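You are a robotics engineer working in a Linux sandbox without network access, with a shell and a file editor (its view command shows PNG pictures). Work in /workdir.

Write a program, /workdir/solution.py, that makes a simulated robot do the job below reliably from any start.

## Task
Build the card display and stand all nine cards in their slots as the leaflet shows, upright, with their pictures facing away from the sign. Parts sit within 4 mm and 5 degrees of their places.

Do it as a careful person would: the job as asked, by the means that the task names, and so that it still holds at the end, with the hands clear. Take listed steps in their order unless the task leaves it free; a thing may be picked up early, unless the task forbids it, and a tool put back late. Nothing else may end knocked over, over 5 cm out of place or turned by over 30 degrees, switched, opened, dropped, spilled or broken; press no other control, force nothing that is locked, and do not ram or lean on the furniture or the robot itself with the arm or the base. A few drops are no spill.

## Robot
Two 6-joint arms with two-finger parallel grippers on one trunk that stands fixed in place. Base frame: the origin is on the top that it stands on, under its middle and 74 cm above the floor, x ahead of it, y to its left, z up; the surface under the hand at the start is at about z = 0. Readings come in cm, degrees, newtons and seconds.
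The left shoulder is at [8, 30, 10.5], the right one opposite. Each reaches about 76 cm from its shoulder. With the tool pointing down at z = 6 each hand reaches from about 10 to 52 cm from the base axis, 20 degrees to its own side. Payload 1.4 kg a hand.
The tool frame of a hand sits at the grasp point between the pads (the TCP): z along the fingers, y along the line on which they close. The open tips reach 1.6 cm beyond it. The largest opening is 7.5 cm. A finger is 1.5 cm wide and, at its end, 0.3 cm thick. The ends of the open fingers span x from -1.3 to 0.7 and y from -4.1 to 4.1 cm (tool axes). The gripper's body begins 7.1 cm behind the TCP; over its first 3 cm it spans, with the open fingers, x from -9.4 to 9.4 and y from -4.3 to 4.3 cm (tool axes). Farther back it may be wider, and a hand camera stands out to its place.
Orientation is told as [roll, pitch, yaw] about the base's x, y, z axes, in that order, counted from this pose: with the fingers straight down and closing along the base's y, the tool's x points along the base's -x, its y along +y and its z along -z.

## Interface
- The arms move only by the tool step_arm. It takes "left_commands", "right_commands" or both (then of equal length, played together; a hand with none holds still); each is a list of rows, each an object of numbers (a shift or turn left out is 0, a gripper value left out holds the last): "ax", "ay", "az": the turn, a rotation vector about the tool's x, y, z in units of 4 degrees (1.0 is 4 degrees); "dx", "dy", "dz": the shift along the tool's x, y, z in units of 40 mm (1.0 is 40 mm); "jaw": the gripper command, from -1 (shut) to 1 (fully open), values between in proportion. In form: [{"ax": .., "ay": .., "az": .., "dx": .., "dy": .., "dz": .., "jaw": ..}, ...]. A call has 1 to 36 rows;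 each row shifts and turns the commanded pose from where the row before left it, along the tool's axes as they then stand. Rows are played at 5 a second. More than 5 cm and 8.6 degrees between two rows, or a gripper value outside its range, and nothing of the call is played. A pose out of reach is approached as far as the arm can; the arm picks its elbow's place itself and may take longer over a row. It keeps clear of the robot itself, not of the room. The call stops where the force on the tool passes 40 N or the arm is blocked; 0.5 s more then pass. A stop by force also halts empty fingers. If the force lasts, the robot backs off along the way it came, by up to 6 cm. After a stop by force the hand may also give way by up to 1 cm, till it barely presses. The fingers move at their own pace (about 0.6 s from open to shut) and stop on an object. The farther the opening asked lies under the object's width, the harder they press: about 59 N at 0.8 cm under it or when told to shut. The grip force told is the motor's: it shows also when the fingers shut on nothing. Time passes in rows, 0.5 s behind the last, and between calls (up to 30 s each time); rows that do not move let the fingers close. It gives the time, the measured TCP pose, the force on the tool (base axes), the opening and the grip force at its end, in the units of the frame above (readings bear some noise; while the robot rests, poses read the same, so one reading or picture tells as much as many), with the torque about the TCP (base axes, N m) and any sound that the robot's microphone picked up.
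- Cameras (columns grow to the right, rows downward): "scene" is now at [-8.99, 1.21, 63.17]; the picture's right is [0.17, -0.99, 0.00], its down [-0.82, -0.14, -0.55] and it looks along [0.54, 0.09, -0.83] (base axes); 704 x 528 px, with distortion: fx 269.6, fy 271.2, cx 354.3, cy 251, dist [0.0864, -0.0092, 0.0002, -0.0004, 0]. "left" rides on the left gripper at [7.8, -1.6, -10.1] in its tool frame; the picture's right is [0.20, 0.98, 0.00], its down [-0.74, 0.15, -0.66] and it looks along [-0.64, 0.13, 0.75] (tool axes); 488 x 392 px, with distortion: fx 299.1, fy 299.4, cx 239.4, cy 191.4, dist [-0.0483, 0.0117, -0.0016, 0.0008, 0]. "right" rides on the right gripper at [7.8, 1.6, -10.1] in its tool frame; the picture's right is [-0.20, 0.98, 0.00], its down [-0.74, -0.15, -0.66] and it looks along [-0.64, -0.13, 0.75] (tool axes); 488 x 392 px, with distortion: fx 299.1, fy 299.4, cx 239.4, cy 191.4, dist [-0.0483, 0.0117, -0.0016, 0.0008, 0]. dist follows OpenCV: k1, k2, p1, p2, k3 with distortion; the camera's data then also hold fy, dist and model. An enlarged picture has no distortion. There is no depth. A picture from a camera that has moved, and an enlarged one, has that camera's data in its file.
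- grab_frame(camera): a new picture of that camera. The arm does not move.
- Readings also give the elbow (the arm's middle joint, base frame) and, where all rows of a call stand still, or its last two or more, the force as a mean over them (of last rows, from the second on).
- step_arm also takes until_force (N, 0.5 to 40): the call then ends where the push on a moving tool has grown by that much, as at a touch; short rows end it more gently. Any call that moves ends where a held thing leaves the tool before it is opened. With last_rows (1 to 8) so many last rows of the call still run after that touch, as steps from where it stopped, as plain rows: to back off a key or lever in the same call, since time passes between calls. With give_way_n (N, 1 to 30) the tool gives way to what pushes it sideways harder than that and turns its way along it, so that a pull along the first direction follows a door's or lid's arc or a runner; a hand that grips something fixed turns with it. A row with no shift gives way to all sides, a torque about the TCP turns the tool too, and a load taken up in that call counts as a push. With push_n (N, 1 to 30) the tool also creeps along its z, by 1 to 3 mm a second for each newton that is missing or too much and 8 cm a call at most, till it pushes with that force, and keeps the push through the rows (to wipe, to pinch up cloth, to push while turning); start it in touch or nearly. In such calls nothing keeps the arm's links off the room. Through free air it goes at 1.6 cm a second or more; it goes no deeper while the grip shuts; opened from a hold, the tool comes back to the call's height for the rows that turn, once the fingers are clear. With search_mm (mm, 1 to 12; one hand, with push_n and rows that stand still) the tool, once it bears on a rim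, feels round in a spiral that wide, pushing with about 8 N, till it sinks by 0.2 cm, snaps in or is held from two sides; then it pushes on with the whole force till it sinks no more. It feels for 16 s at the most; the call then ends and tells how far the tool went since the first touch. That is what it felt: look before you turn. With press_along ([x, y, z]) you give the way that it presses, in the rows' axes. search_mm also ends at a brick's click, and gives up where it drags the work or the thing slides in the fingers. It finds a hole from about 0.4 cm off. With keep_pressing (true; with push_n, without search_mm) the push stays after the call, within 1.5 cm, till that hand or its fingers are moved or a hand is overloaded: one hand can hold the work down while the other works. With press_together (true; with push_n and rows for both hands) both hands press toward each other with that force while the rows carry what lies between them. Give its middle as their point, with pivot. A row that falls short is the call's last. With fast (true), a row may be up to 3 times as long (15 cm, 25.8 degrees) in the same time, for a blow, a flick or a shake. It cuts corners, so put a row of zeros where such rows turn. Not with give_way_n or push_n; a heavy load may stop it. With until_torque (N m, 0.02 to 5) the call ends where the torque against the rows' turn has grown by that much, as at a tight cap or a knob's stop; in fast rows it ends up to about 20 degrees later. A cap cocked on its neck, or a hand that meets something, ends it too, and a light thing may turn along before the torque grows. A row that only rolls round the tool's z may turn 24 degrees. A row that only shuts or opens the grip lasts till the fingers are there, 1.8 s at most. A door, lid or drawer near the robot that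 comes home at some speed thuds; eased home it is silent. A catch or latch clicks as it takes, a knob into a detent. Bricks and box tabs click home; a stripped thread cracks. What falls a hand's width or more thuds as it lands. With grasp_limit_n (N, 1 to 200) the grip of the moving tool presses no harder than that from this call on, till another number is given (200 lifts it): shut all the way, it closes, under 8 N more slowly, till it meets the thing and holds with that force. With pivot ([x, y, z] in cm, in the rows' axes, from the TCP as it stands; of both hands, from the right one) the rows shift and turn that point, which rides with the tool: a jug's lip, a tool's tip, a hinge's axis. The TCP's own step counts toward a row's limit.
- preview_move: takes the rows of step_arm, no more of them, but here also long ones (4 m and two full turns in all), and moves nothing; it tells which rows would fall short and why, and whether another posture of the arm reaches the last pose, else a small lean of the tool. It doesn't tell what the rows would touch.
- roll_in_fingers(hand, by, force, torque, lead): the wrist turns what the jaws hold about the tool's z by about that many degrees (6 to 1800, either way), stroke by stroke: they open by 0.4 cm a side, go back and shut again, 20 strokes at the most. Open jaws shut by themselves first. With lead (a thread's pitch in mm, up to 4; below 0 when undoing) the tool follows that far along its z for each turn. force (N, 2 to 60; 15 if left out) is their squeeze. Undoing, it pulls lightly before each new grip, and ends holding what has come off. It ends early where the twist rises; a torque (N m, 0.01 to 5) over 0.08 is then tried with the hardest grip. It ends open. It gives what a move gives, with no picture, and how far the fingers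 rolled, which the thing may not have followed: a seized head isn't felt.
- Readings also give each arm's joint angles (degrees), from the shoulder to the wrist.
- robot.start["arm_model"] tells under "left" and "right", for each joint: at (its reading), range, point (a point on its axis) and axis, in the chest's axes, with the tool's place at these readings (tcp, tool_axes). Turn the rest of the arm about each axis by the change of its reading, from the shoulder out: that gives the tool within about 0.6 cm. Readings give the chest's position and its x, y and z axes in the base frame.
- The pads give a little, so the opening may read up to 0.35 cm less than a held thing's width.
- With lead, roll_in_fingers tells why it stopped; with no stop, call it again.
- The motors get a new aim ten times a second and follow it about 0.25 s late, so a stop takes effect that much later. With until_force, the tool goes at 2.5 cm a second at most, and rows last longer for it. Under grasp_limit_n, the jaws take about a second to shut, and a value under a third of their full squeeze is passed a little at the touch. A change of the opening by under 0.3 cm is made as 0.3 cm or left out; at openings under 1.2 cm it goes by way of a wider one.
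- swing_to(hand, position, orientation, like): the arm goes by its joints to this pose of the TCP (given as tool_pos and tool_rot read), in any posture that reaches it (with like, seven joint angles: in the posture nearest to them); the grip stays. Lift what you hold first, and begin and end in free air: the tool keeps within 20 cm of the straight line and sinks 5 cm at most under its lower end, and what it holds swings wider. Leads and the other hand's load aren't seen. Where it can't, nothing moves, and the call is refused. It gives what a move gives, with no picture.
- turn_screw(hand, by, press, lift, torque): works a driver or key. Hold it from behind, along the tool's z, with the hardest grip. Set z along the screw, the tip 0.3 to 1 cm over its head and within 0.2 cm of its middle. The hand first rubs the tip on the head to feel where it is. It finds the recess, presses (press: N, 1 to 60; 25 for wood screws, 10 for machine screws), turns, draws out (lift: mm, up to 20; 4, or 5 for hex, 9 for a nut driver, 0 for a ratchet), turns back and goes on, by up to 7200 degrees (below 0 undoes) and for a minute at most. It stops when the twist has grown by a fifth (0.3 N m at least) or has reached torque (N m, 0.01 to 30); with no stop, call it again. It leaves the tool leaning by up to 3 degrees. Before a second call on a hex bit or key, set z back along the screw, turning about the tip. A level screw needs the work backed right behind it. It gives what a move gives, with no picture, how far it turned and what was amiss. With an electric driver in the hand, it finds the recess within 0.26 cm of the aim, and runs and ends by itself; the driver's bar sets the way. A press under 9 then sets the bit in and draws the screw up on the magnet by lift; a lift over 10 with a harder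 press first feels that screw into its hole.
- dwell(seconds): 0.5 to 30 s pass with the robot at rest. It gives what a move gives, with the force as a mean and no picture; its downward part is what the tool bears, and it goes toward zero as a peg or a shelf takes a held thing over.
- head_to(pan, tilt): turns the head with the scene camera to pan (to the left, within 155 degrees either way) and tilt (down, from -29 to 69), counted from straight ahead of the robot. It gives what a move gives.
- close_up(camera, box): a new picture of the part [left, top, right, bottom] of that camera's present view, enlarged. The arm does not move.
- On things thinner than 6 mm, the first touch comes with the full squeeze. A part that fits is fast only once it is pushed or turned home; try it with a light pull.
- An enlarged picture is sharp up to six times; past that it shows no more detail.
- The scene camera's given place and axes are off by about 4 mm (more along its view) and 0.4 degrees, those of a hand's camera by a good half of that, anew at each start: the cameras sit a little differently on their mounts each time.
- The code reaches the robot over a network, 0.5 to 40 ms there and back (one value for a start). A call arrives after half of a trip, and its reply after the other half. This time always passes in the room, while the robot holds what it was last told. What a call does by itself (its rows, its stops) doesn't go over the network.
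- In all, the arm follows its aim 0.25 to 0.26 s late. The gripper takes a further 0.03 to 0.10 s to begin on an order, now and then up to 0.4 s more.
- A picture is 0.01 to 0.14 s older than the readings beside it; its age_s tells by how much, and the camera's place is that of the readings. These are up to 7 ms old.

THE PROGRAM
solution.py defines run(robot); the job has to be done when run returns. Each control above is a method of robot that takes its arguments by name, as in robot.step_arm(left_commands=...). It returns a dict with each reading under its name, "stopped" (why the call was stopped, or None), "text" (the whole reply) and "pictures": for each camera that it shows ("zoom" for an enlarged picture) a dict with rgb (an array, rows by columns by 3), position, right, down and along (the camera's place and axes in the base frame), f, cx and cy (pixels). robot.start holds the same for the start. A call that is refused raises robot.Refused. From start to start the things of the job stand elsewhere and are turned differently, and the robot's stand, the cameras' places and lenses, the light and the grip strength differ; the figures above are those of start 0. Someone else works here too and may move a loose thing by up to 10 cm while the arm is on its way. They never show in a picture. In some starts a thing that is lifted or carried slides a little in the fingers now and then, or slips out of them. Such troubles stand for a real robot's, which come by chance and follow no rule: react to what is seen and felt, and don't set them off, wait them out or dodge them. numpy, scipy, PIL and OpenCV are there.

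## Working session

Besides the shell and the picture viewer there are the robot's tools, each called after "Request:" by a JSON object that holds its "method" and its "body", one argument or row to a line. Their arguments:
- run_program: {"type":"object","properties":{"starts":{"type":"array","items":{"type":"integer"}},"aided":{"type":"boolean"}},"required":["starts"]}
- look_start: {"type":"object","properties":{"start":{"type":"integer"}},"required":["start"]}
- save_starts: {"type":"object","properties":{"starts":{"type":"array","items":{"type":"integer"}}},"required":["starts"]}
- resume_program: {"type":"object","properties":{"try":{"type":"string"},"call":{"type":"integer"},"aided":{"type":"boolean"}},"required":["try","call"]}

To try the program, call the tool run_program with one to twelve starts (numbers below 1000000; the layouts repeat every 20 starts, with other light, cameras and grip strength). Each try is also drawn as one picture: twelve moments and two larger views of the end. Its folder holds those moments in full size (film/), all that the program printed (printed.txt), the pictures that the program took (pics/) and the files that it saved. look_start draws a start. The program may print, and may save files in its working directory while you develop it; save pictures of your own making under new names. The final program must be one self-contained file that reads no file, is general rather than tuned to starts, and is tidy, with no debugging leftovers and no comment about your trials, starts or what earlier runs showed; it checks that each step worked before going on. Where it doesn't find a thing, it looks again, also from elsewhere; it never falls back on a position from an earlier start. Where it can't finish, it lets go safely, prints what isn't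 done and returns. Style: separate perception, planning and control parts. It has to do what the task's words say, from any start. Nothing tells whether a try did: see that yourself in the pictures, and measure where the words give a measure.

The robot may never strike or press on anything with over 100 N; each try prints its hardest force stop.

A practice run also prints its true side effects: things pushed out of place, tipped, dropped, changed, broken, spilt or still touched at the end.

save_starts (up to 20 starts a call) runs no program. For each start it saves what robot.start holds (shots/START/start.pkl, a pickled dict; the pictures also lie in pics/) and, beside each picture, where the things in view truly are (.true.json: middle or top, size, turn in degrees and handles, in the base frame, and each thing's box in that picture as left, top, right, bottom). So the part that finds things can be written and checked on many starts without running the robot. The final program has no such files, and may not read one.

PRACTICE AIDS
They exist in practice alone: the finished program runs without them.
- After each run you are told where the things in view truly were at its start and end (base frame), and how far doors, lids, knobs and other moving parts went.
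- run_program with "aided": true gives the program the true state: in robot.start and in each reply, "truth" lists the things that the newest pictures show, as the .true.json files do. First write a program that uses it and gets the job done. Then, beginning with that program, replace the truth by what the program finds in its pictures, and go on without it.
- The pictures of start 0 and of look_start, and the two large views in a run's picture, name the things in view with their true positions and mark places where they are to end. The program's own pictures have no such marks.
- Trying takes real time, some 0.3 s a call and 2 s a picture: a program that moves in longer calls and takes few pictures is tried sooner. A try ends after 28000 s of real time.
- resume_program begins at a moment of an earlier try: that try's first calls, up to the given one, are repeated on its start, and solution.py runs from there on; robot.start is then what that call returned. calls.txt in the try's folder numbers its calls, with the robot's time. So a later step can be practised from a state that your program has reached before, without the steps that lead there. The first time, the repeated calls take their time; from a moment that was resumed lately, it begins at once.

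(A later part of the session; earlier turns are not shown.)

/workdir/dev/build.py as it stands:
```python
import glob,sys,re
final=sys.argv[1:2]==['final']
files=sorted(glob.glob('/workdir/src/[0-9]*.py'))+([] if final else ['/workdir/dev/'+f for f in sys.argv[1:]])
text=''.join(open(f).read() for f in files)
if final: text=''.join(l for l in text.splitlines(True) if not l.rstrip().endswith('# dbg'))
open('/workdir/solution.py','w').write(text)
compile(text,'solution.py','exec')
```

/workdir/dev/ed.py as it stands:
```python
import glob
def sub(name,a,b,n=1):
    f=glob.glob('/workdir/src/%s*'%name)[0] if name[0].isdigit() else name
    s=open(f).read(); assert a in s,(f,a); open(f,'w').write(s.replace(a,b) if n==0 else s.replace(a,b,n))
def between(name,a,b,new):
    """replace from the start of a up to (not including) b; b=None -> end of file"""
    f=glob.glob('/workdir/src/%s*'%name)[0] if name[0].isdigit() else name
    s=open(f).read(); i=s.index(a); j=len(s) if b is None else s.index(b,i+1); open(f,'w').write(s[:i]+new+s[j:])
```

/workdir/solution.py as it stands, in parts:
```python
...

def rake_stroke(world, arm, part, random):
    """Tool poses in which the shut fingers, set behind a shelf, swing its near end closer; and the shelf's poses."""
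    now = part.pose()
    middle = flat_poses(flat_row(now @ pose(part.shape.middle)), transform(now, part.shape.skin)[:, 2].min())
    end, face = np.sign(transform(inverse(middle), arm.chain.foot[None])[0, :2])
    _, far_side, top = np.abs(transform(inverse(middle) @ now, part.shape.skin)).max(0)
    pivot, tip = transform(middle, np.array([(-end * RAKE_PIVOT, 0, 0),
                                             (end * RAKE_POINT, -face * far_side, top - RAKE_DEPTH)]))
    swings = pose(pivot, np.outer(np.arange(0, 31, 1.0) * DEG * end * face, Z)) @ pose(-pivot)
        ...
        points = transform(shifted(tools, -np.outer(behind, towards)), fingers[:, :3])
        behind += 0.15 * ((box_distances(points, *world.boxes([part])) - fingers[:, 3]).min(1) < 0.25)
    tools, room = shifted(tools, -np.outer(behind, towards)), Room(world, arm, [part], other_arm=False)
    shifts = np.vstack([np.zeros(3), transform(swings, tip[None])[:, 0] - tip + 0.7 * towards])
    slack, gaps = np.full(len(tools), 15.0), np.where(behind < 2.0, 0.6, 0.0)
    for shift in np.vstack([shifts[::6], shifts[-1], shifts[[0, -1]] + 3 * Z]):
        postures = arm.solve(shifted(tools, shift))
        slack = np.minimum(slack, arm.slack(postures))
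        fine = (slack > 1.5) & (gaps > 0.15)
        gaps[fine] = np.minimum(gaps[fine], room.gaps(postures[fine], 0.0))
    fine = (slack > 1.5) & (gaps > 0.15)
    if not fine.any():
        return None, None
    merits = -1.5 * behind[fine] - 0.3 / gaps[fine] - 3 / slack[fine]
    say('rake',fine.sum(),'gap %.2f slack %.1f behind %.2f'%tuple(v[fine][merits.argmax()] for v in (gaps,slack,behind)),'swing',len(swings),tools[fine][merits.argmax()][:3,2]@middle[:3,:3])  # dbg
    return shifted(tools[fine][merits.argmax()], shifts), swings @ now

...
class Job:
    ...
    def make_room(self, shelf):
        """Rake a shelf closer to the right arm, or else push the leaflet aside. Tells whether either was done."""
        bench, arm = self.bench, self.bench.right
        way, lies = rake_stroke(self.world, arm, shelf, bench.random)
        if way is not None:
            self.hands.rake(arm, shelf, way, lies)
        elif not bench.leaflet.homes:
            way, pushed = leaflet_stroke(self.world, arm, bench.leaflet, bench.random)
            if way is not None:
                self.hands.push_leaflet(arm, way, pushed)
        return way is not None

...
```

```bash
cd /workdir/dev; cp -r ../src ../src_064; python3 - <<'E'
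from ed import *
sub('55','def rake_stroke(world, arm, part, random):','def rake_stroke(world, arm, part, random, least_gap):',1)
sub('55','(gaps > 0.15)','(gaps > least_gap)',0)
sub('80','way, lies = rake_stroke(self.world, arm, shelf, bench.random)','way, lies = rake_stroke(self.world, arm, shelf, bench.random, 0.15 if bench.leaflet.homes else 0.22)',1)
E
python3 build.py final; cd ..; wc solution.py; grep -n "say(\|# dbg" solution.py | head; awk 'length>120{print FILENAME": "FNR}' solution.py | head; python3 -m pyflakes solution.py 2>&1 | head; python3 -c "import ast;ast.parse(open('solution.py').read());print('ok')"; grep -n "open(\|import " solution.py
```

```text
  3152  19343 166230 solution.py
python3.13: No module named pyflakes
ok
15:import itertools
17:import cv2
18:import numpy as np
19:from scipy import ndimage
20:from scipy.optimize import linear_sum_assignment
21:from scipy.spatial import ConvexHull
22:from scipy.spatial.transform import Rotation
```

Request:
{"method": "run_program", "body": {
  "starts": [175,176,177,178,179,180,181,182,183,184,185,186]
}}

```text
start 175: the program ran to its end; ended at 1915 s after 957 calls; force stops 0; side effects: none; picture: runs/065_start175/film.png
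truly, at the start (base frame, cm): display base middle [43.2, -10.4, 2.5], turned 127.0 degrees; stepped side middle [22.6, 22.3, 6.2], turned 135.0 degrees; sign post middle [10.3, 9.4, 10.5], turned 135.0 degrees; stepped side middle [19.7, 25.1, 6.2], turned 135.0 degrees; sign post middle [10.5, 15.6, 10.5], turned 135.0 degrees; display sign middle [61.4, -24.2, 2.8], turned -137.0 degrees; card shelf middle [74.5, -38.2, 1.3], turned -137.0 degrees; red tree card middle [24.7, 15.1, 5.0], turned 135.0 degrees; blue star card middle [29.1, 7.0, 5.0], turned 135.0 degrees; yellow bauble card middle [17.1, 7.5, 5.0], turned 135.0 degrees; card shelf middle [70.0, -33.4, 1.3], turned -137.0 degrees; green heart card middle [36.7, 14.6, 5.0], turned 135.0 degrees; pink snowman card middle [28.6, 18.9, 5.0], turned 135.0 degrees; purple wreath card middle [32.9, 10.8, 5.0], turned 135.0 degrees; card shelf middle [65.5, -28.6, 1.3], turned -137.0 degrees; orange gift card middle [25.2, 3.2, 5.0], turned 135.0 degrees
truly, at the end (base frame, cm): display base middle [40.6, -15.8, 2.5], turned 54.0 degrees; stepped side middle [34.9, -26.4, 6.3], turned 54.0 degrees; sign post middle [39.5, -4.4, 12.2], turned 54.0 degrees; stepped side middle [49.1, -7.1, 6.3], turned 54.0 degrees; sign post middle [29.5, -18.1, 12.2], turned 82.0 degrees; display sign middle [34.5, -11.3, 21.9], turned 54.0 degrees; card shelf middle [38.4, -14.0, 10.8], turned -126.0 degrees; red tree card middle [41.4, -25.3, 8.7], turned 53.0 degrees; blue star card middle [45.8, -19.5, 8.7], turned 53.0 degrees; yellow bauble card middle [50.1, -13.5, 8.7], turned 54.0 degrees; card shelf middle [42.0, -16.7, 7.8], turned -127.0 degrees; green heart card middle [37.8, -22.5, 11.7], turned 53.0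 degrees; pink snowman card middle [42.1, -16.7, 11.7], turned 53.0 degrees; purple wreath card middle [46.5, -10.8, 11.7], turned 53.0 degrees; card shelf middle [45.7, -19.4, 4.8], turned -127.0 degrees; orange gift card middle [34.1, -19.9, 14.7], turned 54.0 degrees
The display is built and all nine cards stand in it.

start 176: the program ran to its end; ended at 2321 s after 1208 calls; force stops 0; side effects: none; picture: runs/065_start176/film.png
truly, at the start (base frame, cm): display base middle [41.9, -10.9, 2.5], turned 132.0 degrees; stepped side middle [22.6, 22.3, 6.2], turned 135.0 degrees; sign post middle [10.3, 9.4, 10.5], turned 135.0 degrees; stepped side middle [19.7, 25.1, 6.2], turned 135.0 degrees; sign post middle [10.5, 15.6, 10.5], turned 135.0 degrees; display sign middle [59.7, -22.9, 2.8], turned -133.0 degrees; card shelf middle [73.7, -36.0, 1.3], turned -133.0 degrees; red tree card middle [24.7, 15.1, 5.0], turned 135.0 degrees; blue star card middle [29.1, 7.0, 5.0], turned 135.0 degrees; yellow bauble card middle [17.1, 7.5, 5.0], turned 135.0 degrees; card shelf middle [68.8, -31.5, 1.3], turned -133.0 degrees; green heart card middle [36.7, 14.6, 5.0], turned 135.0 degrees; pink snowman card middle [28.6, 18.9, 5.0], turned 135.0 degrees; purple wreath card middle [32.9, 10.8, 5.0], turned 135.0 degrees; card shelf middle [64.0, -27.0, 1.3], turned -133.0 degrees; orange gift card middle [25.2, 3.2, 5.0], turned 135.0 degrees
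truly, at the end (base frame, cm): display base middle [40.0, -12.5, 2.5], turned 59.0 degrees; stepped side middle [35.4, -23.7, 6.3], turned 59.0 degrees; sign post middle [37.8, -1.3, 12.2], turned 44.0 degrees; stepped side middle [47.7, -3.1, 6.3], turned 59.0 degrees; sign post middle [29.2, -15.9, 12.2], turned 0.0 degrees; display sign middle [33.5, -8.6, 21.9], turned 59.0 degrees; card shelf middle [37.8, -11.1, 10.8], turned -121.0 degrees; red tree card middle [41.7, -21.9, 8.7], turned 59.0 degrees; blue star card middle [45.2, -15.8, 8.7], turned 59.0 degrees; yellow bauble card middle [49.2, -9.3, 8.7], turned 59.0 degrees; card shelf middle [41.6, -13.4, 7.8], turned -121.0 degrees; green heart card middle [38.0, -19.6, 11.7], turned 59.0 degrees; pink snowman card middle [41.7, -13.4, 11.7], turned 59.0 degrees; purple wreath card middle [45.3, -7.2, 11.7], turned 59.0 degrees; card shelf middle [45.3, -15.7, 4.8], turned -121.0 degrees; orange gift card middle [34.2, -17.5, 14.7], turned 59.0 degrees
The display is built and all nine cards stand in it.

start 177: the program ran to its end; ended at 1997 s after 985 calls; force stops 0; side effects: none; picture: runs/065_start177/film.png
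truly, at the start (base frame, cm): display base middle [43.8, -11.6, 2.5], turned 134.0 degrees; stepped side middle [24.0, 21.7, 6.2], turned 132.0 degrees; sign post middle [11.1, 9.4, 10.5], turned 132.0 degrees; stepped side middle [21.3, 24.7, 6.2], turned 132.0 degrees; sign post middle [11.7, 15.6, 10.5], turned 132.0 degrees; display sign middle [59.5, -23.4, 2.8], turned -135.0 degrees; card shelf middle [73.1, -36.9, 1.3], turned -135.0 degrees; red tree card middle [25.8, 14.5, 5.0], turned 132.0 degrees; blue star card middle [29.8, 6.1, 5.0], turned 132.0 degrees; yellow bauble card middle [17.8, 7.2, 5.0], turned 132.0 degrees; card shelf middle [68.4, -32.3, 1.3], turned -135.0 degrees; green heart card middle [37.8, 13.4, 5.0], turned 132.0 degrees; pink snowman card middle [29.8, 18.1, 5.0], turned 132.0 degrees; purple wreath card middle [33.8, 9.8, 5.0], turned 132.0 degrees; card shelf middle [63.7, -27.6, 1.3], turned -135.0 degrees; orange gift card middle [25.8, 2.5, 5.0], turned 132.0 degrees
truly, at the end (base frame, cm): display base middle [40.2, -14.7, 2.5], turned 56.0 degrees; stepped side middle [48.3, -5.7, 6.3], turned 56.0 degrees; sign post middle [38.6, -3.4, 12.2], turned 41.0 degrees; stepped side middle [35.0, -25.6, 6.3], turned 56.0 degrees; sign post middle [29.2, -17.6, 12.2], turned -2.0 degrees; display sign middle [33.8, -10.5, 21.9], turned 56.0 degrees; card shelf middle [37.9, -13.1, 10.8], turned -124.0 degrees; red tree card middle [41.4, -24.2, 8.7], turned 56.0 degrees; blue star card middle [45.4, -18.1, 8.7], turned 56.0 degrees; yellow bauble card middle [49.4, -12.0, 8.7], turned 56.0 degrees; card shelf middle [41.6, -15.6, 7.8], turned -124.0 degrees; green heart card middle [37.6, -21.5, 11.7], turned 57.0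 degrees; pink snowman card middle [41.7, -15.5, 11.7], turned 56.0 degrees; purple wreath card middle [45.7, -9.5, 11.7], turned 57.0 degrees; card shelf middle [45.4, -18.1, 4.8], turned -124.0 degrees; orange gift card middle [33.8, -19.3, 14.7], turned 57.0 degrees
The display is built and all nine cards stand in it.

start 178: the program ran to its end; ended at 2014 s after 1001 calls; force stops 0; side effects: none; picture: runs/065_start178/film.png
truly, at the start (base frame, cm): display base middle [43.1, -11.7, 2.5], turned 133.0 degrees; stepped side middle [22.6, 22.3, 6.2], turned 135.0 degrees; sign post middle [10.3, 9.4, 10.5], turned 135.0 degrees; stepped side middle [19.7, 25.1, 6.2], turned 135.0 degrees; sign post middle [10.5, 15.6, 10.5], turned 135.0 degrees; display sign middle [60.9, -24.8, 2.8], turned -134.0 degrees; card shelf middle [74.6, -38.3, 1.3], turned -134.0 degrees; red tree card middle [24.7, 15.1, 5.0], turned 135.0 degrees; blue star card middle [29.1, 7.0, 5.0], turned 135.0 degrees; yellow bauble card middle [17.1, 7.5, 5.0], turned 135.0 degrees; card shelf middle [69.9, -33.7, 1.3], turned -134.0 degrees; green heart card middle [36.7, 14.6, 5.0], turned 135.0 degrees; pink snowman card middle [28.6, 18.9, 5.0], turned 135.0 degrees; purple wreath card middle [32.9, 10.8, 5.0], turned 135.0 degrees; card shelf middle [65.2, -29.1, 1.3], turned -134.0 degrees; orange gift card middle [25.2, 3.2, 5.0], turned 135.0 degrees
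truly, at the end (base frame, cm): display base middle [40.8, -16.2, 2.5], turned 53.0 degrees; stepped side middle [49.4, -7.7, 6.3], turned 53.0 degrees; sign post middle [39.9, -4.9, 12.2], turned 38.0 degrees; stepped side middle [35.0, -26.8, 6.3], turned 53.0 degrees; sign post middle [29.6, -18.4, 12.2], turned 80.0 degrees; display sign middle [34.7, -11.6, 21.9], turned 53.0 degrees; card shelf middle [38.6, -14.6, 10.8], turned -127.0 degrees; red tree card middle [41.4, -25.8, 8.7], turned 54.0 degrees; blue star card middle [45.7, -19.9, 8.7], turned 53.0 degrees; yellow bauble card middle [50.1, -14.0, 8.7], turned 53.0 degrees; card shelf middle [42.2, -17.3, 7.8], turned -127.0 degrees; green heart card middle [37.9, -23.0, 11.7], turned 53.0 degrees; pink snowman card middle [42.1, -17.4, 11.7], turned 53.0 degrees; purple wreath card middle [46.6, -11.4, 11.7], turned 53.0 degrees; card shelf middle [45.8, -19.9, 4.8], turned -127.0 degrees; orange gift card middle [34.3, -20.5, 14.7], turned 53.0 degrees
The display is built and all nine cards stand in it.

start 179: the program ran to its end; ended at 2047 s after 1073 calls; force stops 0; side effects: none; picture: runs/065_start179/film.png
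truly, at the start (base frame, cm): display base middle [46.3, -8.0, 2.5], turned 140.0 degrees; stepped side middle [22.6, 22.3, 6.2], turned 135.0 degrees; sign post middle [10.3, 9.4, 10.5], turned 135.0 degrees; stepped side middle [19.7, 25.1, 6.2], turned 135.0 degrees; sign post middle [10.5, 15.6, 10.5], turned 135.0 degrees; display sign middle [59.8, -23.7, 2.8], turned -135.0 degrees; card shelf middle [73.3, -37.3, 1.3], turned -135.0 degrees; red tree card middle [24.7, 15.1, 5.0], turned 135.0 degrees; blue star card middle [29.1, 7.0, 5.0], turned 135.0 degrees; yellow bauble card middle [17.1, 7.5, 5.0], turned 135.0 degrees; card shelf middle [68.7, -32.6, 1.3], turned -135.0 degrees; green heart card middle [36.7, 14.6, 5.0], turned 135.0 degrees; pink snowman card middle [28.6, 18.9, 5.0], turned 135.0 degrees; purple wreath card middle [32.9, 10.8, 5.0], turned 135.0 degrees; card shelf middle [64.0, -27.9, 1.3], turned -135.0 degrees; orange gift card middle [25.2, 3.2, 5.0], turned 135.0 degrees
truly, at the end (base frame, cm): display base middle [40.6, -14.2, 2.5], turned 56.0 degrees; stepped side middle [48.7, -5.2, 6.3], turned 56.0 degrees; sign post middle [39.0, -2.9, 12.2], turned 40.0 degrees; stepped side middle [35.4, -25.1, 6.3], turned 56.0 degrees; sign post middle [29.5, -17.0, 12.2], turned -5.0 degrees; display sign middle [34.2, -9.9, 21.9], turned 56.0 degrees; card shelf middle [38.3, -12.6, 10.8], turned -124.0 degrees; red tree card middle [41.7, -23.8, 8.7], turned 56.0 degrees; yellow bauble card middle [49.9, -11.5, 8.7], turned 56.0 degrees; card shelf middle [42.1, -15.1, 7.8], turned -124.0 degrees; green heart card middle [38.1, -21.1, 11.7], turned 56.0 degrees; pink snowman card middle [42.2, -15.1, 11.7], turned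 56.0 degrees; purple wreath card middle [46.3, -9.0, 11.7], turned 56.0 degrees; card shelf middle [45.8, -17.7, 4.8], turned -124.0 degrees; orange gift card middle [34.1, -18.4, 14.6], turned 56.0 degrees; teal snowflake card middle [38.4, -12.5, 14.7], turned 57.0 degrees
The display is built and all nine cards stand in it.

start 180: the program ran to its end; ended at 2313 s after 1210 calls; force stops 0; side effects: none; picture: runs/065_start180/film.png
truly, at the start (base frame, cm): display base middle [45.8, -7.0, 2.5], turned -123.0 degrees; stepped side middle [22.7, 22.2, 6.2], turned 135.0 degrees; sign post middle [10.5, 9.3, 10.5], turned 135.0 degrees; stepped side middle [19.9, 25.1, 6.2], turned 135.0 degrees; sign post middle [10.7, 15.6, 10.5], turned 135.0 degrees; display sign middle [61.2, -25.2, 2.8], turned -127.0 degrees; card shelf middle [76.5, -36.7, 1.3], turned -127.0 degrees; red tree card middle [24.9, 15.1, 5.0], turned 135.0 degrees; blue star card middle [29.3, 7.0, 5.0], turned 135.0 degrees; yellow bauble card middle [17.3, 7.4, 5.0], turned 135.0 degrees; card shelf middle [71.3, -32.8, 1.3], turned -127.0 degrees; green heart card middle [36.9, 14.7, 5.0], turned 135.0 degrees; pink snowman card middle [28.8, 18.9, 5.0], turned 135.0 degrees; purple wreath card middle [33.1, 10.8, 5.0], turned 135.0 degrees; card shelf middle [66.0, -28.8, 1.3], turned -127.0 degrees; orange gift card middle [25.5, 3.2, 5.0], turned 135.0 degrees
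truly, at the end (base frame, cm): display base middle [41.4, -16.0, 2.5], turned 51.0 degrees; stepped side middle [50.3, -7.7, 6.3], turned 51.0 degrees; sign post middle [40.9, -4.6, 12.2], turned 36.0 degrees; stepped side middle [35.2, -26.4, 6.3], turned 51.0 degrees; sign post middle [30.2, -17.8, 12.2], turned 20.0 degrees; display sign middle [35.5, -11.1, 21.9], turned 51.0 degrees; card shelf middle [39.3, -14.2, 10.8], turned -129.0 degrees; red tree card middle [41.7, -25.5, 8.7], turned 51.0 degrees; blue star card middle [46.3, -19.7, 8.7], turned 51.0 degrees; yellow bauble card middle [50.9, -14.1, 8.7], turned 51.0 degrees; card shelf middle [42.7, -16.9, 7.8], turned -129.0 degrees; green heart card middle [38.2, -22.6, 11.7], turned 51.0 degrees; pink snowman card middle [42.8, -16.9, 11.7], turned 51.0 degrees; purple wreath card middle [47.4, -11.2, 11.7], turned 51.0 degrees; card shelf middle [46.2, -19.8, 4.8], turned -129.0 degrees; orange gift card middle [34.7, -19.8, 14.7], turned 51.0 degrees
The display is built and all nine cards stand in it.

start 181: the program ran to its end; ended at 2485 s after 1322 calls; force stops 0; side effects: none; picture: runs/065_start181/film.png
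truly, at the start (base frame, cm): display base middle [43.4, -8.4, 2.5], turned 133.0 degrees; stepped side middle [22.6, 22.3, 6.2], turned 135.0 degrees; sign post middle [10.3, 9.4, 10.5], turned 135.0 degrees; stepped side middle [19.7, 25.1, 6.2], turned 135.0 degrees; sign post middle [10.5, 15.6, 10.5], turned 135.0 degrees; display sign middle [61.3, -20.8, 2.8], turned -138.0 degrees; card shelf middle [74.3, -35.0, 1.3], turned -138.0 degrees; red tree card middle [24.7, 15.1, 5.0], turned 135.0 degrees; blue star card middle [29.1, 7.0, 5.0], turned 135.0 degrees; yellow bauble card middle [17.1, 7.5, 5.0], turned 135.0 degrees; card shelf middle [69.8, -30.1, 1.3], turned -138.0 degrees; green heart card middle [36.7, 14.6, 5.0], turned 135.0 degrees; pink snowman card middle [28.6, 18.9, 5.0], turned 135.0 degrees; purple wreath card middle [32.9, 10.8, 5.0], turned 135.0 degrees; card shelf middle [65.4, -25.2, 1.3], turned -138.0 degrees; orange gift card middle [25.2, 3.2, 5.0], turned 135.0 degrees
truly, at the end (base frame, cm): display base middle [40.2, -14.2, 2.5], turned 54.0 degrees; stepped side middle [34.5, -24.9, 6.3], turned 54.0 degrees; sign post middle [39.1, -2.9, 12.2], turned 37.0 degrees; stepped side middle [48.8, -5.6, 6.3], turned 54.0 degrees; sign post middle [29.1, -16.6, 12.2], turned 84.0 degrees; display sign middle [34.1, -9.7, 21.9], turned 54.0 degrees; card shelf middle [38.0, -12.5, 10.8], turned -127.0 degrees; red tree card middle [41.0, -23.7, 8.7], turned 54.0 degrees; blue star card middle [45.3, -17.8, 8.7], turned 54.0 degrees; yellow bauble card middle [49.6, -11.9, 8.7], turned 53.0 degrees; card shelf middle [41.7, -15.2, 7.8], turned -126.0 degrees; green heart card middle [37.4, -21.1, 11.7], turned 54.0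 degrees; pink snowman card middle [41.7, -15.3, 11.7], turned 54.0 degrees; purple wreath card middle [46.0, -9.5, 11.7], turned 54.0 degrees; card shelf middle [45.2, -17.9, 4.8], turned -126.0 degrees; orange gift card middle [33.6, -18.4, 14.7], turned 53.0 degrees
The display is built and all nine cards stand in it.

start 182: the program ran to its end; ended at 1120 s after 566 calls; force stops 0; side effects: none; picture: runs/065_start182/film.png
truly, at the start (base frame, cm): display base middle [42.0, -10.4, 2.5], turned 139.0 degrees; stepped side middle [22.6, 22.3, 6.2], turned 135.0 degrees; sign post middle [10.3, 9.4, 10.5], turned 135.0 degrees; stepped side middle [19.7, 25.1, 6.2], turned 135.0 degrees; sign post middle [10.5, 15.6, 10.5], turned 135.0 degrees; display sign middle [61.3, -21.2, 2.8], turned -140.0 degrees; card shelf middle [73.7, -35.9, 1.3], turned -140.0 degrees; red tree card middle [24.7, 15.1, 5.0], turned 135.0 degrees; blue star card middle [29.1, 7.0, 5.0], turned 135.0 degrees; yellow bauble card middle [17.1, 7.5, 5.0], turned 135.0 degrees; card shelf middle [69.4, -30.8, 1.3], turned -140.0 degrees; green heart card middle [36.7, 14.6, 5.0], turned 135.0 degrees; pink snowman card middle [28.6, 18.9, 5.0], turned 135.0 degrees; purple wreath card middle [32.9, 10.8, 5.0], turned 135.0 degrees; card shelf middle [65.2, -25.8, 1.3], turned -140.0 degrees; orange gift card middle [25.2, 3.2, 5.0], turned 135.0 degrees
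truly, at the end (base frame, cm): display base middle [40.9, -16.0, 2.5], turned 52.0 degrees; stepped side middle [49.7, -7.6, 6.3], turned 52.0 degrees; sign post middle [40.2, -4.6, 12.2], turned 37.0 degrees; stepped side middle [34.8, -26.4, 6.3], turned 52.0 degrees; sign post middle [29.7, -18.0, 12.2], turned -11.0 degrees; display sign middle [55.8, -20.3, 2.1], turned -138.0 degrees; card shelf middle [38.7, -14.2, 10.8], turned -128.0 degrees; red tree card middle [24.7, 15.3, 5.0], turned 135.0 degrees; blue star card middle [29.0, 7.2, 5.0], turned 135.0 degrees; yellow bauble card middle [17.0, 7.7, 5.0], turned 135.0 degrees; card shelf middle [42.3, -17.0, 7.8], turned -128.0 degrees; green heart card middle [36.6, 14.9, 5.0], turned 135.0 degrees; pink snowman card middle [28.5, 19.2, 5.0], turned 135.0 degrees; purple wreath card middle [32.8, 11.0, 5.0], turned 135.0 degrees; card shelf middle [45.8, -19.7, 4.8], turned -128.0 degrees; orange gift card middle [25.2, 3.4, 5.0], turned 135.0 degrees
Giving up: the sign is not to be found.
Not done: sign, red card, blue card, yellow card, green card, pink card, purple card, orange card, teal card, black card.

start 183: the program ran to its end; ended at 2116 s after 1136 calls; force stops 0; side effects: none; picture: runs/065_start183/film.png
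truly, at the start (base frame, cm): display base middle [43.7, -9.5, 2.5], turned 136.0 degrees; stepped side middle [22.2, 22.7, 6.2], turned 141.0 degrees; sign post middle [11.3, 8.7, 10.5], turned 141.0 degrees; stepped side middle [19.1, 25.3, 6.2], turned 141.0 degrees; sign post middle [10.9, 14.9, 10.5], turned 141.0 degrees; display sign middle [59.2, -23.2, 2.8], turned -131.0 degrees; card shelf middle [73.7, -35.9, 1.3], turned -131.0 degrees; red tree card middle [25.1, 15.9, 5.0], turned 141.0 degrees; blue star card middle [30.2, 8.2, 5.0], turned 141.0 degrees; yellow bauble card middle [18.3, 7.5, 5.0], turned 141.0 degrees; card shelf middle [68.7, -31.6, 1.3], turned -131.0 degrees; green heart card middle [37.1, 16.6, 5.0], turned 141.0 degrees; pink snowman card middle [28.5, 20.1, 5.0], turned 141.0 degrees; purple wreath card middle [33.7, 12.4, 5.0], turned 141.0 degrees; card shelf middle [63.7, -27.2, 1.3], turned -131.0 degrees; orange gift card middle [26.8, 4.0, 5.0], turned 141.0 degrees
truly, at the end (base frame, cm): display base middle [40.8, -16.2, 2.5], turned 52.0 degrees; stepped side middle [49.6, -7.8, 6.3], turned 52.0 degrees; sign post middle [40.0, -4.8, 12.2], turned 36.0 degrees; stepped side middle [34.8, -26.7, 6.3], turned 52.0 degrees; sign post middle [29.6, -18.2, 12.2], turned 21.0 degrees; display sign middle [34.8, -11.6, 21.9], turned 52.0 degrees; card shelf middle [38.6, -14.4, 10.8], turned -128.0 degrees; red tree card middle [41.3, -25.7, 8.7], turned 52.0 degrees; blue star card middle [45.7, -20.0, 8.7], turned 52.0 degrees; yellow bauble card middle [50.2, -14.2, 8.7], turned 52.0 degrees; card shelf middle [42.2, -17.3, 7.8], turned -128.0 degrees; green heart card middle [37.8, -23.0, 11.7], turned 52.0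 degrees; pink snowman card middle [42.2, -17.3, 11.7], turned 52.0 degrees; purple wreath card middle [46.7, -11.7, 11.7], turned 52.0 degrees; card shelf middle [45.7, -20.0, 4.8], turned -128.0 degrees; orange gift card middle [33.9, -20.1, 14.7], turned 52.0 degrees
The display is built and all nine cards stand in it.

start 184: the program ran to its end; ended at 2150 s after 1103 calls; force stops 0; side effects: none; picture: runs/065_start184/film.png
truly, at the start (base frame, cm): display base middle [45.9, -8.6, 2.5], turned 25.0 degrees; stepped side middle [22.6, 22.3, 6.2], turned 135.0 degrees; sign post middle [10.3, 9.4, 10.5], turned 135.0 degrees; stepped side middle [19.7, 25.1, 6.2], turned 135.0 degrees; sign post middle [10.5, 15.6, 10.5], turned 135.0 degrees; display sign middle [60.7, -23.0, 2.8], turned -138.0 degrees; card shelf middle [73.5, -37.3, 1.3], turned -138.0 degrees; red tree card middle [24.7, 15.1, 5.0], turned 135.0 degrees; blue star card middle [29.1, 7.0, 5.0], turned 135.0 degrees; yellow bauble card middle [17.1, 7.5, 5.0], turned 135.0 degrees; card shelf middle [69.1, -32.3, 1.3], turned -138.0 degrees; green heart card middle [36.7, 14.6, 5.0], turned 135.0 degrees; pink snowman card middle [28.6, 18.9, 5.0], turned 135.0 degrees; purple wreath card middle [32.9, 10.8, 5.0], turned 135.0 degrees; card shelf middle [64.7, -27.4, 1.3], turned -138.0 degrees; orange gift card middle [25.2, 3.2, 5.0], turned 135.0 degrees
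truly, at the end (base frame, cm): display base middle [41.2, -16.3, 2.5], turned 50.0 degrees; stepped side middle [50.2, -8.2, 6.3], turned 50.0 degrees; sign post middle [40.8, -4.9, 12.2], turned 34.0 degrees; stepped side middle [34.9, -26.6, 6.3], turned 50.0 degrees; sign post middle [29.9, -18.0, 12.2], turned 15.0 degrees; display sign middle [35.4, -11.4, 21.9], turned 50.0 degrees; card shelf middle [39.1, -14.5, 10.8], turned -130.0 degrees; blue star card middle [46.2, -20.2, 8.7], turned 50.0 degrees; yellow bauble card middle [50.7, -14.7, 8.7], turned 50.0 degrees; card shelf middle [42.5, -17.4, 7.8], turned -130.0 degrees; pink snowman card middle [42.6, -17.3, 11.7], turned 50.0 degrees; purple wreath card middle [47.1, -11.8, 11.7], turned 50.0 degrees; card shelf middle [46.1, -20.3, 4.8], turned -130.0 degrees; orange gift card middle [34.5, -20.0, 14.7], turned 50.0 degrees; teal snowflake card middle [39.1, -14.6, 14.7], turned 50.0 degrees; black candle card middle [43.6, -8.7, 14.7], turned 50.0 degrees
The display is built and all nine cards stand in it.

start 185: the program ran to its end; ended at 1852 s after 951 calls; force stops 0; side effects: none; picture: runs/065_start185/film.png
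truly, at the start (base frame, cm): display base middle [43.1, -9.2, 2.5], turned 136.0 degrees; stepped side middle [22.6, 22.3, 6.2], turned 135.0 degrees; sign post middle [10.3, 9.4, 10.5], turned 135.0 degrees; stepped side middle [19.7, 25.1, 6.2], turned 135.0 degrees; sign post middle [10.5, 15.6, 10.5], turned 135.0 degrees; display sign middle [59.7, -22.3, 2.8], turned -138.0 degrees; card shelf middle [72.5, -36.6, 1.3], turned -138.0 degrees; red tree card middle [24.7, 15.1, 5.0], turned 135.0 degrees; blue star card middle [29.1, 7.0, 5.0], turned 135.0 degrees; yellow bauble card middle [17.1, 7.5, 5.0], turned 135.0 degrees; card shelf middle [68.1, -31.7, 1.3], turned -138.0 degrees; green heart card middle [36.7, 14.6, 5.0], turned 135.0 degrees; pink snowman card middle [28.6, 18.9, 5.0], turned 135.0 degrees; purple wreath card middle [32.9, 10.8, 5.0], turned 135.0 degrees; card shelf middle [63.7, -26.7, 1.3], turned -138.0 degrees; orange gift card middle [25.2, 3.2, 5.0], turned 135.0 degrees
truly, at the end (base frame, cm): display base middle [40.8, -16.0, 2.5], turned 53.0 degrees; stepped side middle [49.5, -7.5, 6.3], turned 53.0 degrees; sign post middle [39.9, -4.6, 12.2], turned 83.0 degrees; stepped side middle [34.9, -26.5, 6.3], turned 53.0 degrees; sign post middle [29.6, -18.1, 12.2], turned 81.0 degrees; display sign middle [34.7, -11.4, 21.9], turned 53.0 degrees; card shelf middle [38.6, -14.3, 10.8], turned -127.0 degrees; red tree card middle [41.4, -25.5, 8.7], turned 52.0 degrees; blue star card middle [45.8, -19.6, 8.7], turned 53.0 degrees; yellow bauble card middle [50.2, -13.8, 8.7], turned 53.0 degrees; card shelf middle [42.3, -17.0, 7.8], turned -127.0 degrees; green heart card middle [37.9, -22.8, 11.7], turned 52.0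 degrees; pink snowman card middle [42.4, -16.9, 11.7], turned 53.0 degrees; purple wreath card middle [46.8, -11.1, 11.7], turned 53.0 degrees; card shelf middle [45.8, -19.7, 4.8], turned -127.0 degrees; orange gift card middle [34.2, -20.1, 14.7], turned 53.0 degrees
The display is built and all nine cards stand in it.

start 186: the program ran to its end; ended at 2041 s after 1056 calls; force stops 0; side effects: none; picture: runs/065_start186/film.png
truly, at the start (base frame, cm): display base middle [46.1, -7.5, 2.5], turned 125.0 degrees; stepped side middle [22.6, 22.3, 6.2], turned 135.0 degrees; sign post middle [10.3, 9.4, 10.5], turned 135.0 degrees; stepped side middle [19.7, 25.1, 6.2], turned 135.0 degrees; sign post middle [10.5, 15.6, 10.5], turned 135.0 degrees; display sign middle [62.5, -23.4, 2.8], turned -142.0 degrees; card shelf middle [74.4, -38.5, 1.3], turned -142.0 degrees; red tree card middle [24.7, 15.1, 5.0], turned 135.0 degrees; blue star card middle [29.1, 7.0, 5.0], turned 135.0 degrees; yellow bauble card middle [17.1, 7.5, 5.0], turned 135.0 degrees; card shelf middle [70.3, -33.3, 1.3], turned -142.0 degrees; green heart card middle [36.7, 14.6, 5.0], turned 135.0 degrees; pink snowman card middle [28.6, 18.9, 5.0], turned 135.0 degrees; purple wreath card middle [32.9, 10.8, 5.0], turned 135.0 degrees; card shelf middle [66.2, -28.1, 1.3], turned -142.0 degrees; orange gift card middle [25.2, 3.2, 5.0], turned 135.0 degrees
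truly, at the end (base frame, cm): display base middle [40.2, -15.9, 2.5], turned 53.0 degrees; stepped side middle [34.4, -26.5, 6.3], turned 53.0 degrees; sign post middle [39.2, -4.5, 12.2], turned 36.0 degrees; stepped side middle [48.7, -7.3, 6.3], turned 53.0 degrees; sign post middle [29.0, -18.2, 12.2], turned 83.0 degrees; display sign middle [34.1, -11.4, 21.9], turned 53.0 degrees; card shelf middle [38.0, -14.2, 10.8], turned -127.0 degrees; red tree card middle [41.0, -25.4, 8.7], turned 53.0 degrees; blue star card middle [45.4, -19.6, 8.7], turned 53.0 degrees; yellow bauble card middle [49.7, -13.7, 8.7], turned 53.0 degrees; card shelf middle [41.6, -16.8, 7.8], turned -127.0 degrees; green heart card middle [37.3, -22.6, 11.7], turned 53.0 degrees; pink snowman card middle [41.7, -16.8, 11.7], turned 53.0 degrees; purple wreath card middle [46.1, -11.0, 11.7], turned 53.0 degrees; card shelf middle [45.2, -19.6, 4.8], turned -127.0 degrees; orange gift card middle [33.7, -20.0, 14.7], turned 54.0 degrees
The display is built and all nine cards stand in it.
```

View /workdir/runs/065_start182/film.png

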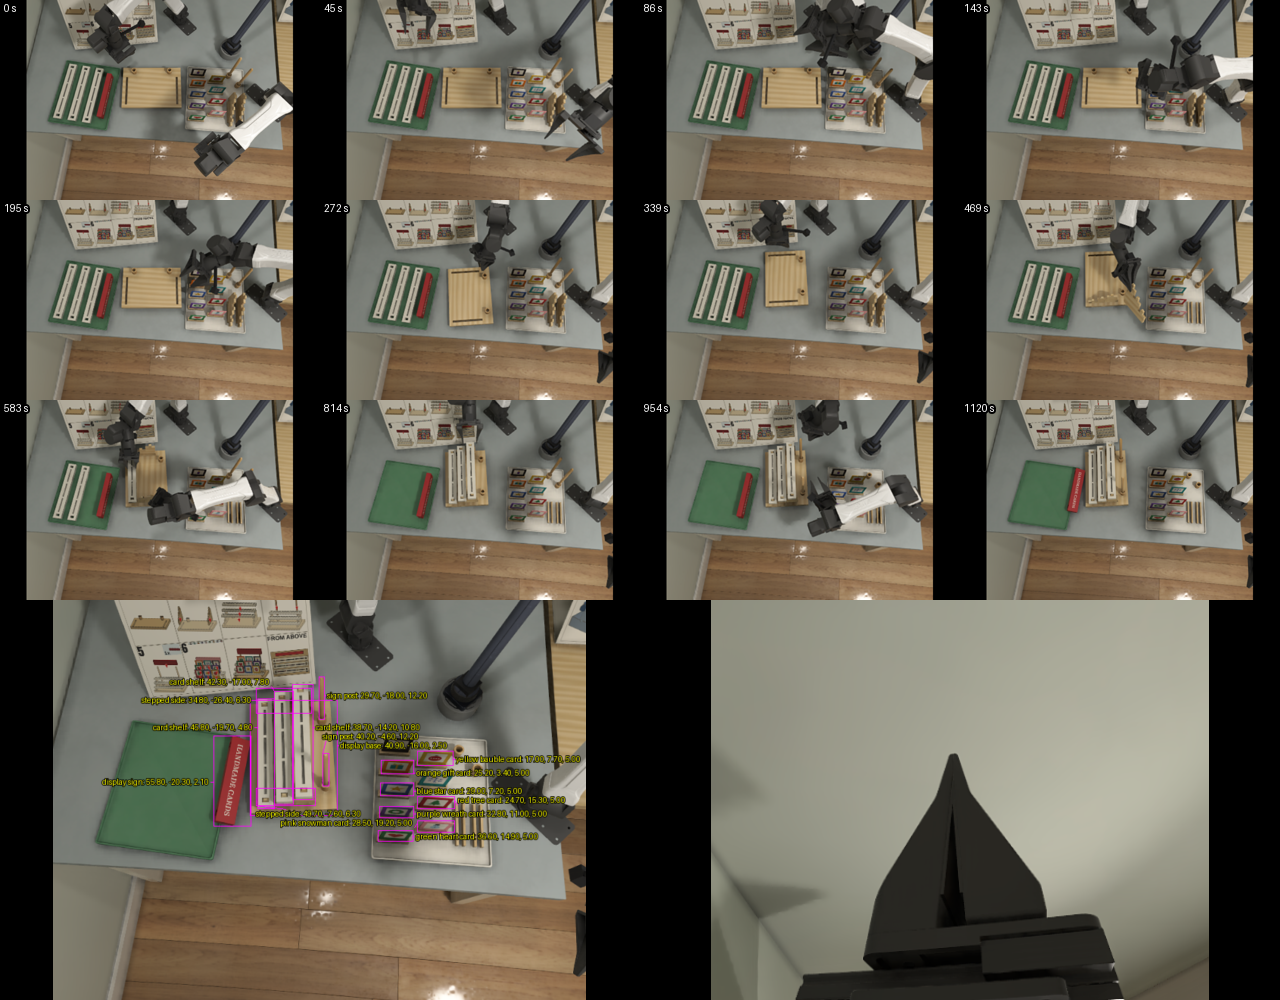

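```bash
cd /workdir; ls runs/065_start182; cat runs/065_start182/printed.txt; tail -130 runs/065_start182/calls.txt | cut -c1-150; ls runs/065_start182/pics | tail -40
```

```text
calls.txt
film
film.png
pics
printed.txt
solution.py
Giving up: the sign is not to be found.
Not done: sign, red card, blue card, yellow card, green card, pink card, purple card, orange card, teal card, black card.
437 849.8 s step_arm
438 849.9 s close_up
439 850.8 s close_up
440 852.4 s step_arm
441 853.6 s step_arm
442 854.7 s step_arm
443 855.9 s step_arm
444 857.3 s step_arm
445 858.7 s step_arm
446 860.1 s step_arm
447 861.4 s step_arm
448 862.8 s step_arm
449 863.9 s step_arm
450 864.9 s step_arm
451 865.8 s step_arm
452 865.9 s grab_frame
453 867.3 s step_arm
454 868.6 s step_arm
455 869.8 s step_arm
456 870.6 s step_arm
457 874.8 s step_arm
458 881.6 s step_arm
459 882.4 s swing_to
460 888.0 s step_arm
461 888.0 s grab_frame
462 889.0 s step_arm
463 892.6 s step_arm
464 893.6 s step_arm
465 897.7 s step_arm
466 897.8 s grab_frame
467 905.9 s step_arm
468 909.8 s step_arm
469 909.9 s grab_frame
470 912.6 s step_arm
471 918.4 s step_arm
472 918.4 s close_up
473 919.3 s close_up
474 927.8 s step_arm
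475 930.3 s step_arm
476 930.4 s close_up
477 932.0 s step_arm
478 933.2 s step_arm
479 934.3 s step_arm
480 935.7 s step_arm
481 937.1 s step_arm
482 938.4 s step_arm
483 939.8 s step_arm
484 941.1 s step_arm
485 942.5 s step_arm
486 943.6 s step_arm
487 944.6 s step_arm
488 945.6 s step_arm
489 945.6 s grab_frame
490 947.3 s step_arm
491 948.6 s step_arm
492 949.8 s step_arm
493 950.6 s step_arm
494 954.4 s step_arm
495 961.8 s step_arm
496 961.8 s grab_frame
497 966.8 s step_arm
498 966.8 s close_up
499 967.7 s close_up
500 971.6 s step_arm
501 971.7 s grab_frame
502 972.8 s step_arm
503 976.5 s step_arm
504 977.7 s step_arm
505 978.9 s step_arm
506 980.0 s step_arm
507 981.0 s step_arm
508 985.1 s step_arm
509 985.2 s grab_frame
510 993.1 s step_arm
511 994.5 s step_arm
512 995.2 s swing_to
513 997.3 s step_arm
514 998.1 s swing_to
515 998.8 s swing_to
516 999.6 s step_arm
517 1002.9 s step_arm
518 1010.0 s step_arm
519 1010.0 s grab_frame
520 1017.5 s step_arm
521 1017.6 s grab_frame
522 1021.2 s step_arm
523 1021.2 s grab_frame
524 1025.1 s step_arm
525 1025.2 s grab_frame
526 1028.5 s step_arm
527 1028.5 s grab_frame
528 1031.8 s step_arm
529 1031.8 s grab_frame
530 1035.4 s step_arm
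531 1035.5 s grab_frame
532 1038.7 s step_arm
533 1038.8 s grab_frame
534 1042.0 s step_arm
535 1042.1 s grab_frame
536 1046.0 s step_arm
537 1046.1 s grab_frame
538 1049.8 s step_arm
539 1049.9 s grab_frame
540 1053.1 s step_arm
541 1053.2 s grab_frame
542 1056.9 s step_arm
543 1056.9 s grab_frame
544 1060.9 s step_arm
545 1061.0 s grab_frame
546 1065.4 s step_arm
547 1065.4 s grab_frame
548 1071.1 s step_arm
549 1071.1 s grab_frame
550 1076.4 s step_arm
551 1076.4 s grab_frame
552 1081.3 s step_arm
553 1081.4 s grab_frame
554 1084.5 s step_arm
555 1084.6 s grab_frame
556 1089.4 s step_arm
557 1089.5 s grab_frame
558 1097.5 s step_arm
559 1097.5 s grab_frame
560 1100.9 s step_arm
561 1101.0 s grab_frame
562 1110.6 s step_arm
563 1111.5 s step_arm
564 1112.3 s swing_to
565 1119.2 s step_arm
566 1120.0 s swing_to
573_right.json
573_right.png
575_right.json
575_right.png
577_left.json
577_left.png
579_right.json
579_right.png
581_right.json
581_right.png
583_left.json
583_left.png
585_right.json
585_right.png
587_right.json
587_right.png
589_left.json
589_left.png
591_right.json
591_right.png
593_left.json
593_left.png
595_left.json
595_left.png
598_right.json
598_right.png
600_left.json
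600_left.png
602_right.json
602_right.png
604_right.json
604_right.png
606_left.json
606_left.png
608_right.json
608_right.png
610_left.json
610_left.png
612_right.json
612_right.png
```

```bash
cd /workdir; ls runs/065_start182/pics/*.png | tail -34 | xargs -n1 basename | tr '\n' ' '; cat dev/sheet.py | head -30; python3 dev/sheet.py /tmp/s.png 5 0.55 $(ls runs/065_start182/pics/*.png | tail -28)
```

```text
508_right.png 513_right.png 517_right.png 520_zoom.png 521_zoom.png 524_zoom.png 537_right.png 545_right.png 547_zoom.png 548_zoom.png 550_right.png 558_right.png 569_right.png 571_left.png 573_right.png 575_right.png 577_left.png 579_right.png 581_right.png 583_left.png 585_right.png 587_right.png 589_left.png 591_right.png 593_left.png 595_left.png 598_right.png 600_left.png 602_right.png 604_right.png 606_left.png 608_right.png 610_left.png 612_right.png import sys,cv2,numpy as np
def sheet(files,out,cols=3,scale=1.0):
    ims=[cv2.imread(f) for f in files]
    ims=[cv2.resize(i,None,fx=scale,fy=scale,interpolation=cv2.INTER_AREA if scale<1 else cv2.INTER_CUBIC) for i in ims]
    h=max(i.shape[0] for i in ims);w=max(i.shape[1] for i in ims)
    rows=(len(ims)+cols-1)//cols
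    S=np.zeros((rows*h,cols*w,3),np.uint8)
    for k,(i,f) in enumerate(zip(ims,files)):
        r,c=divmod(k,cols);S[r*h:r*h+i.shape[0],c*w:c*w+i.shape[1]]=i
        cv2.putText(S,f[-30:],(c*w+3,r*h+14),0,0.45,(0,255,255),1)
    cv2.imwrite(out,S)
if __name__=='__main__':
    sheet(sys.argv[4:],sys.argv[1],int(sys.argv[2]),float(sys.argv[3]))
```

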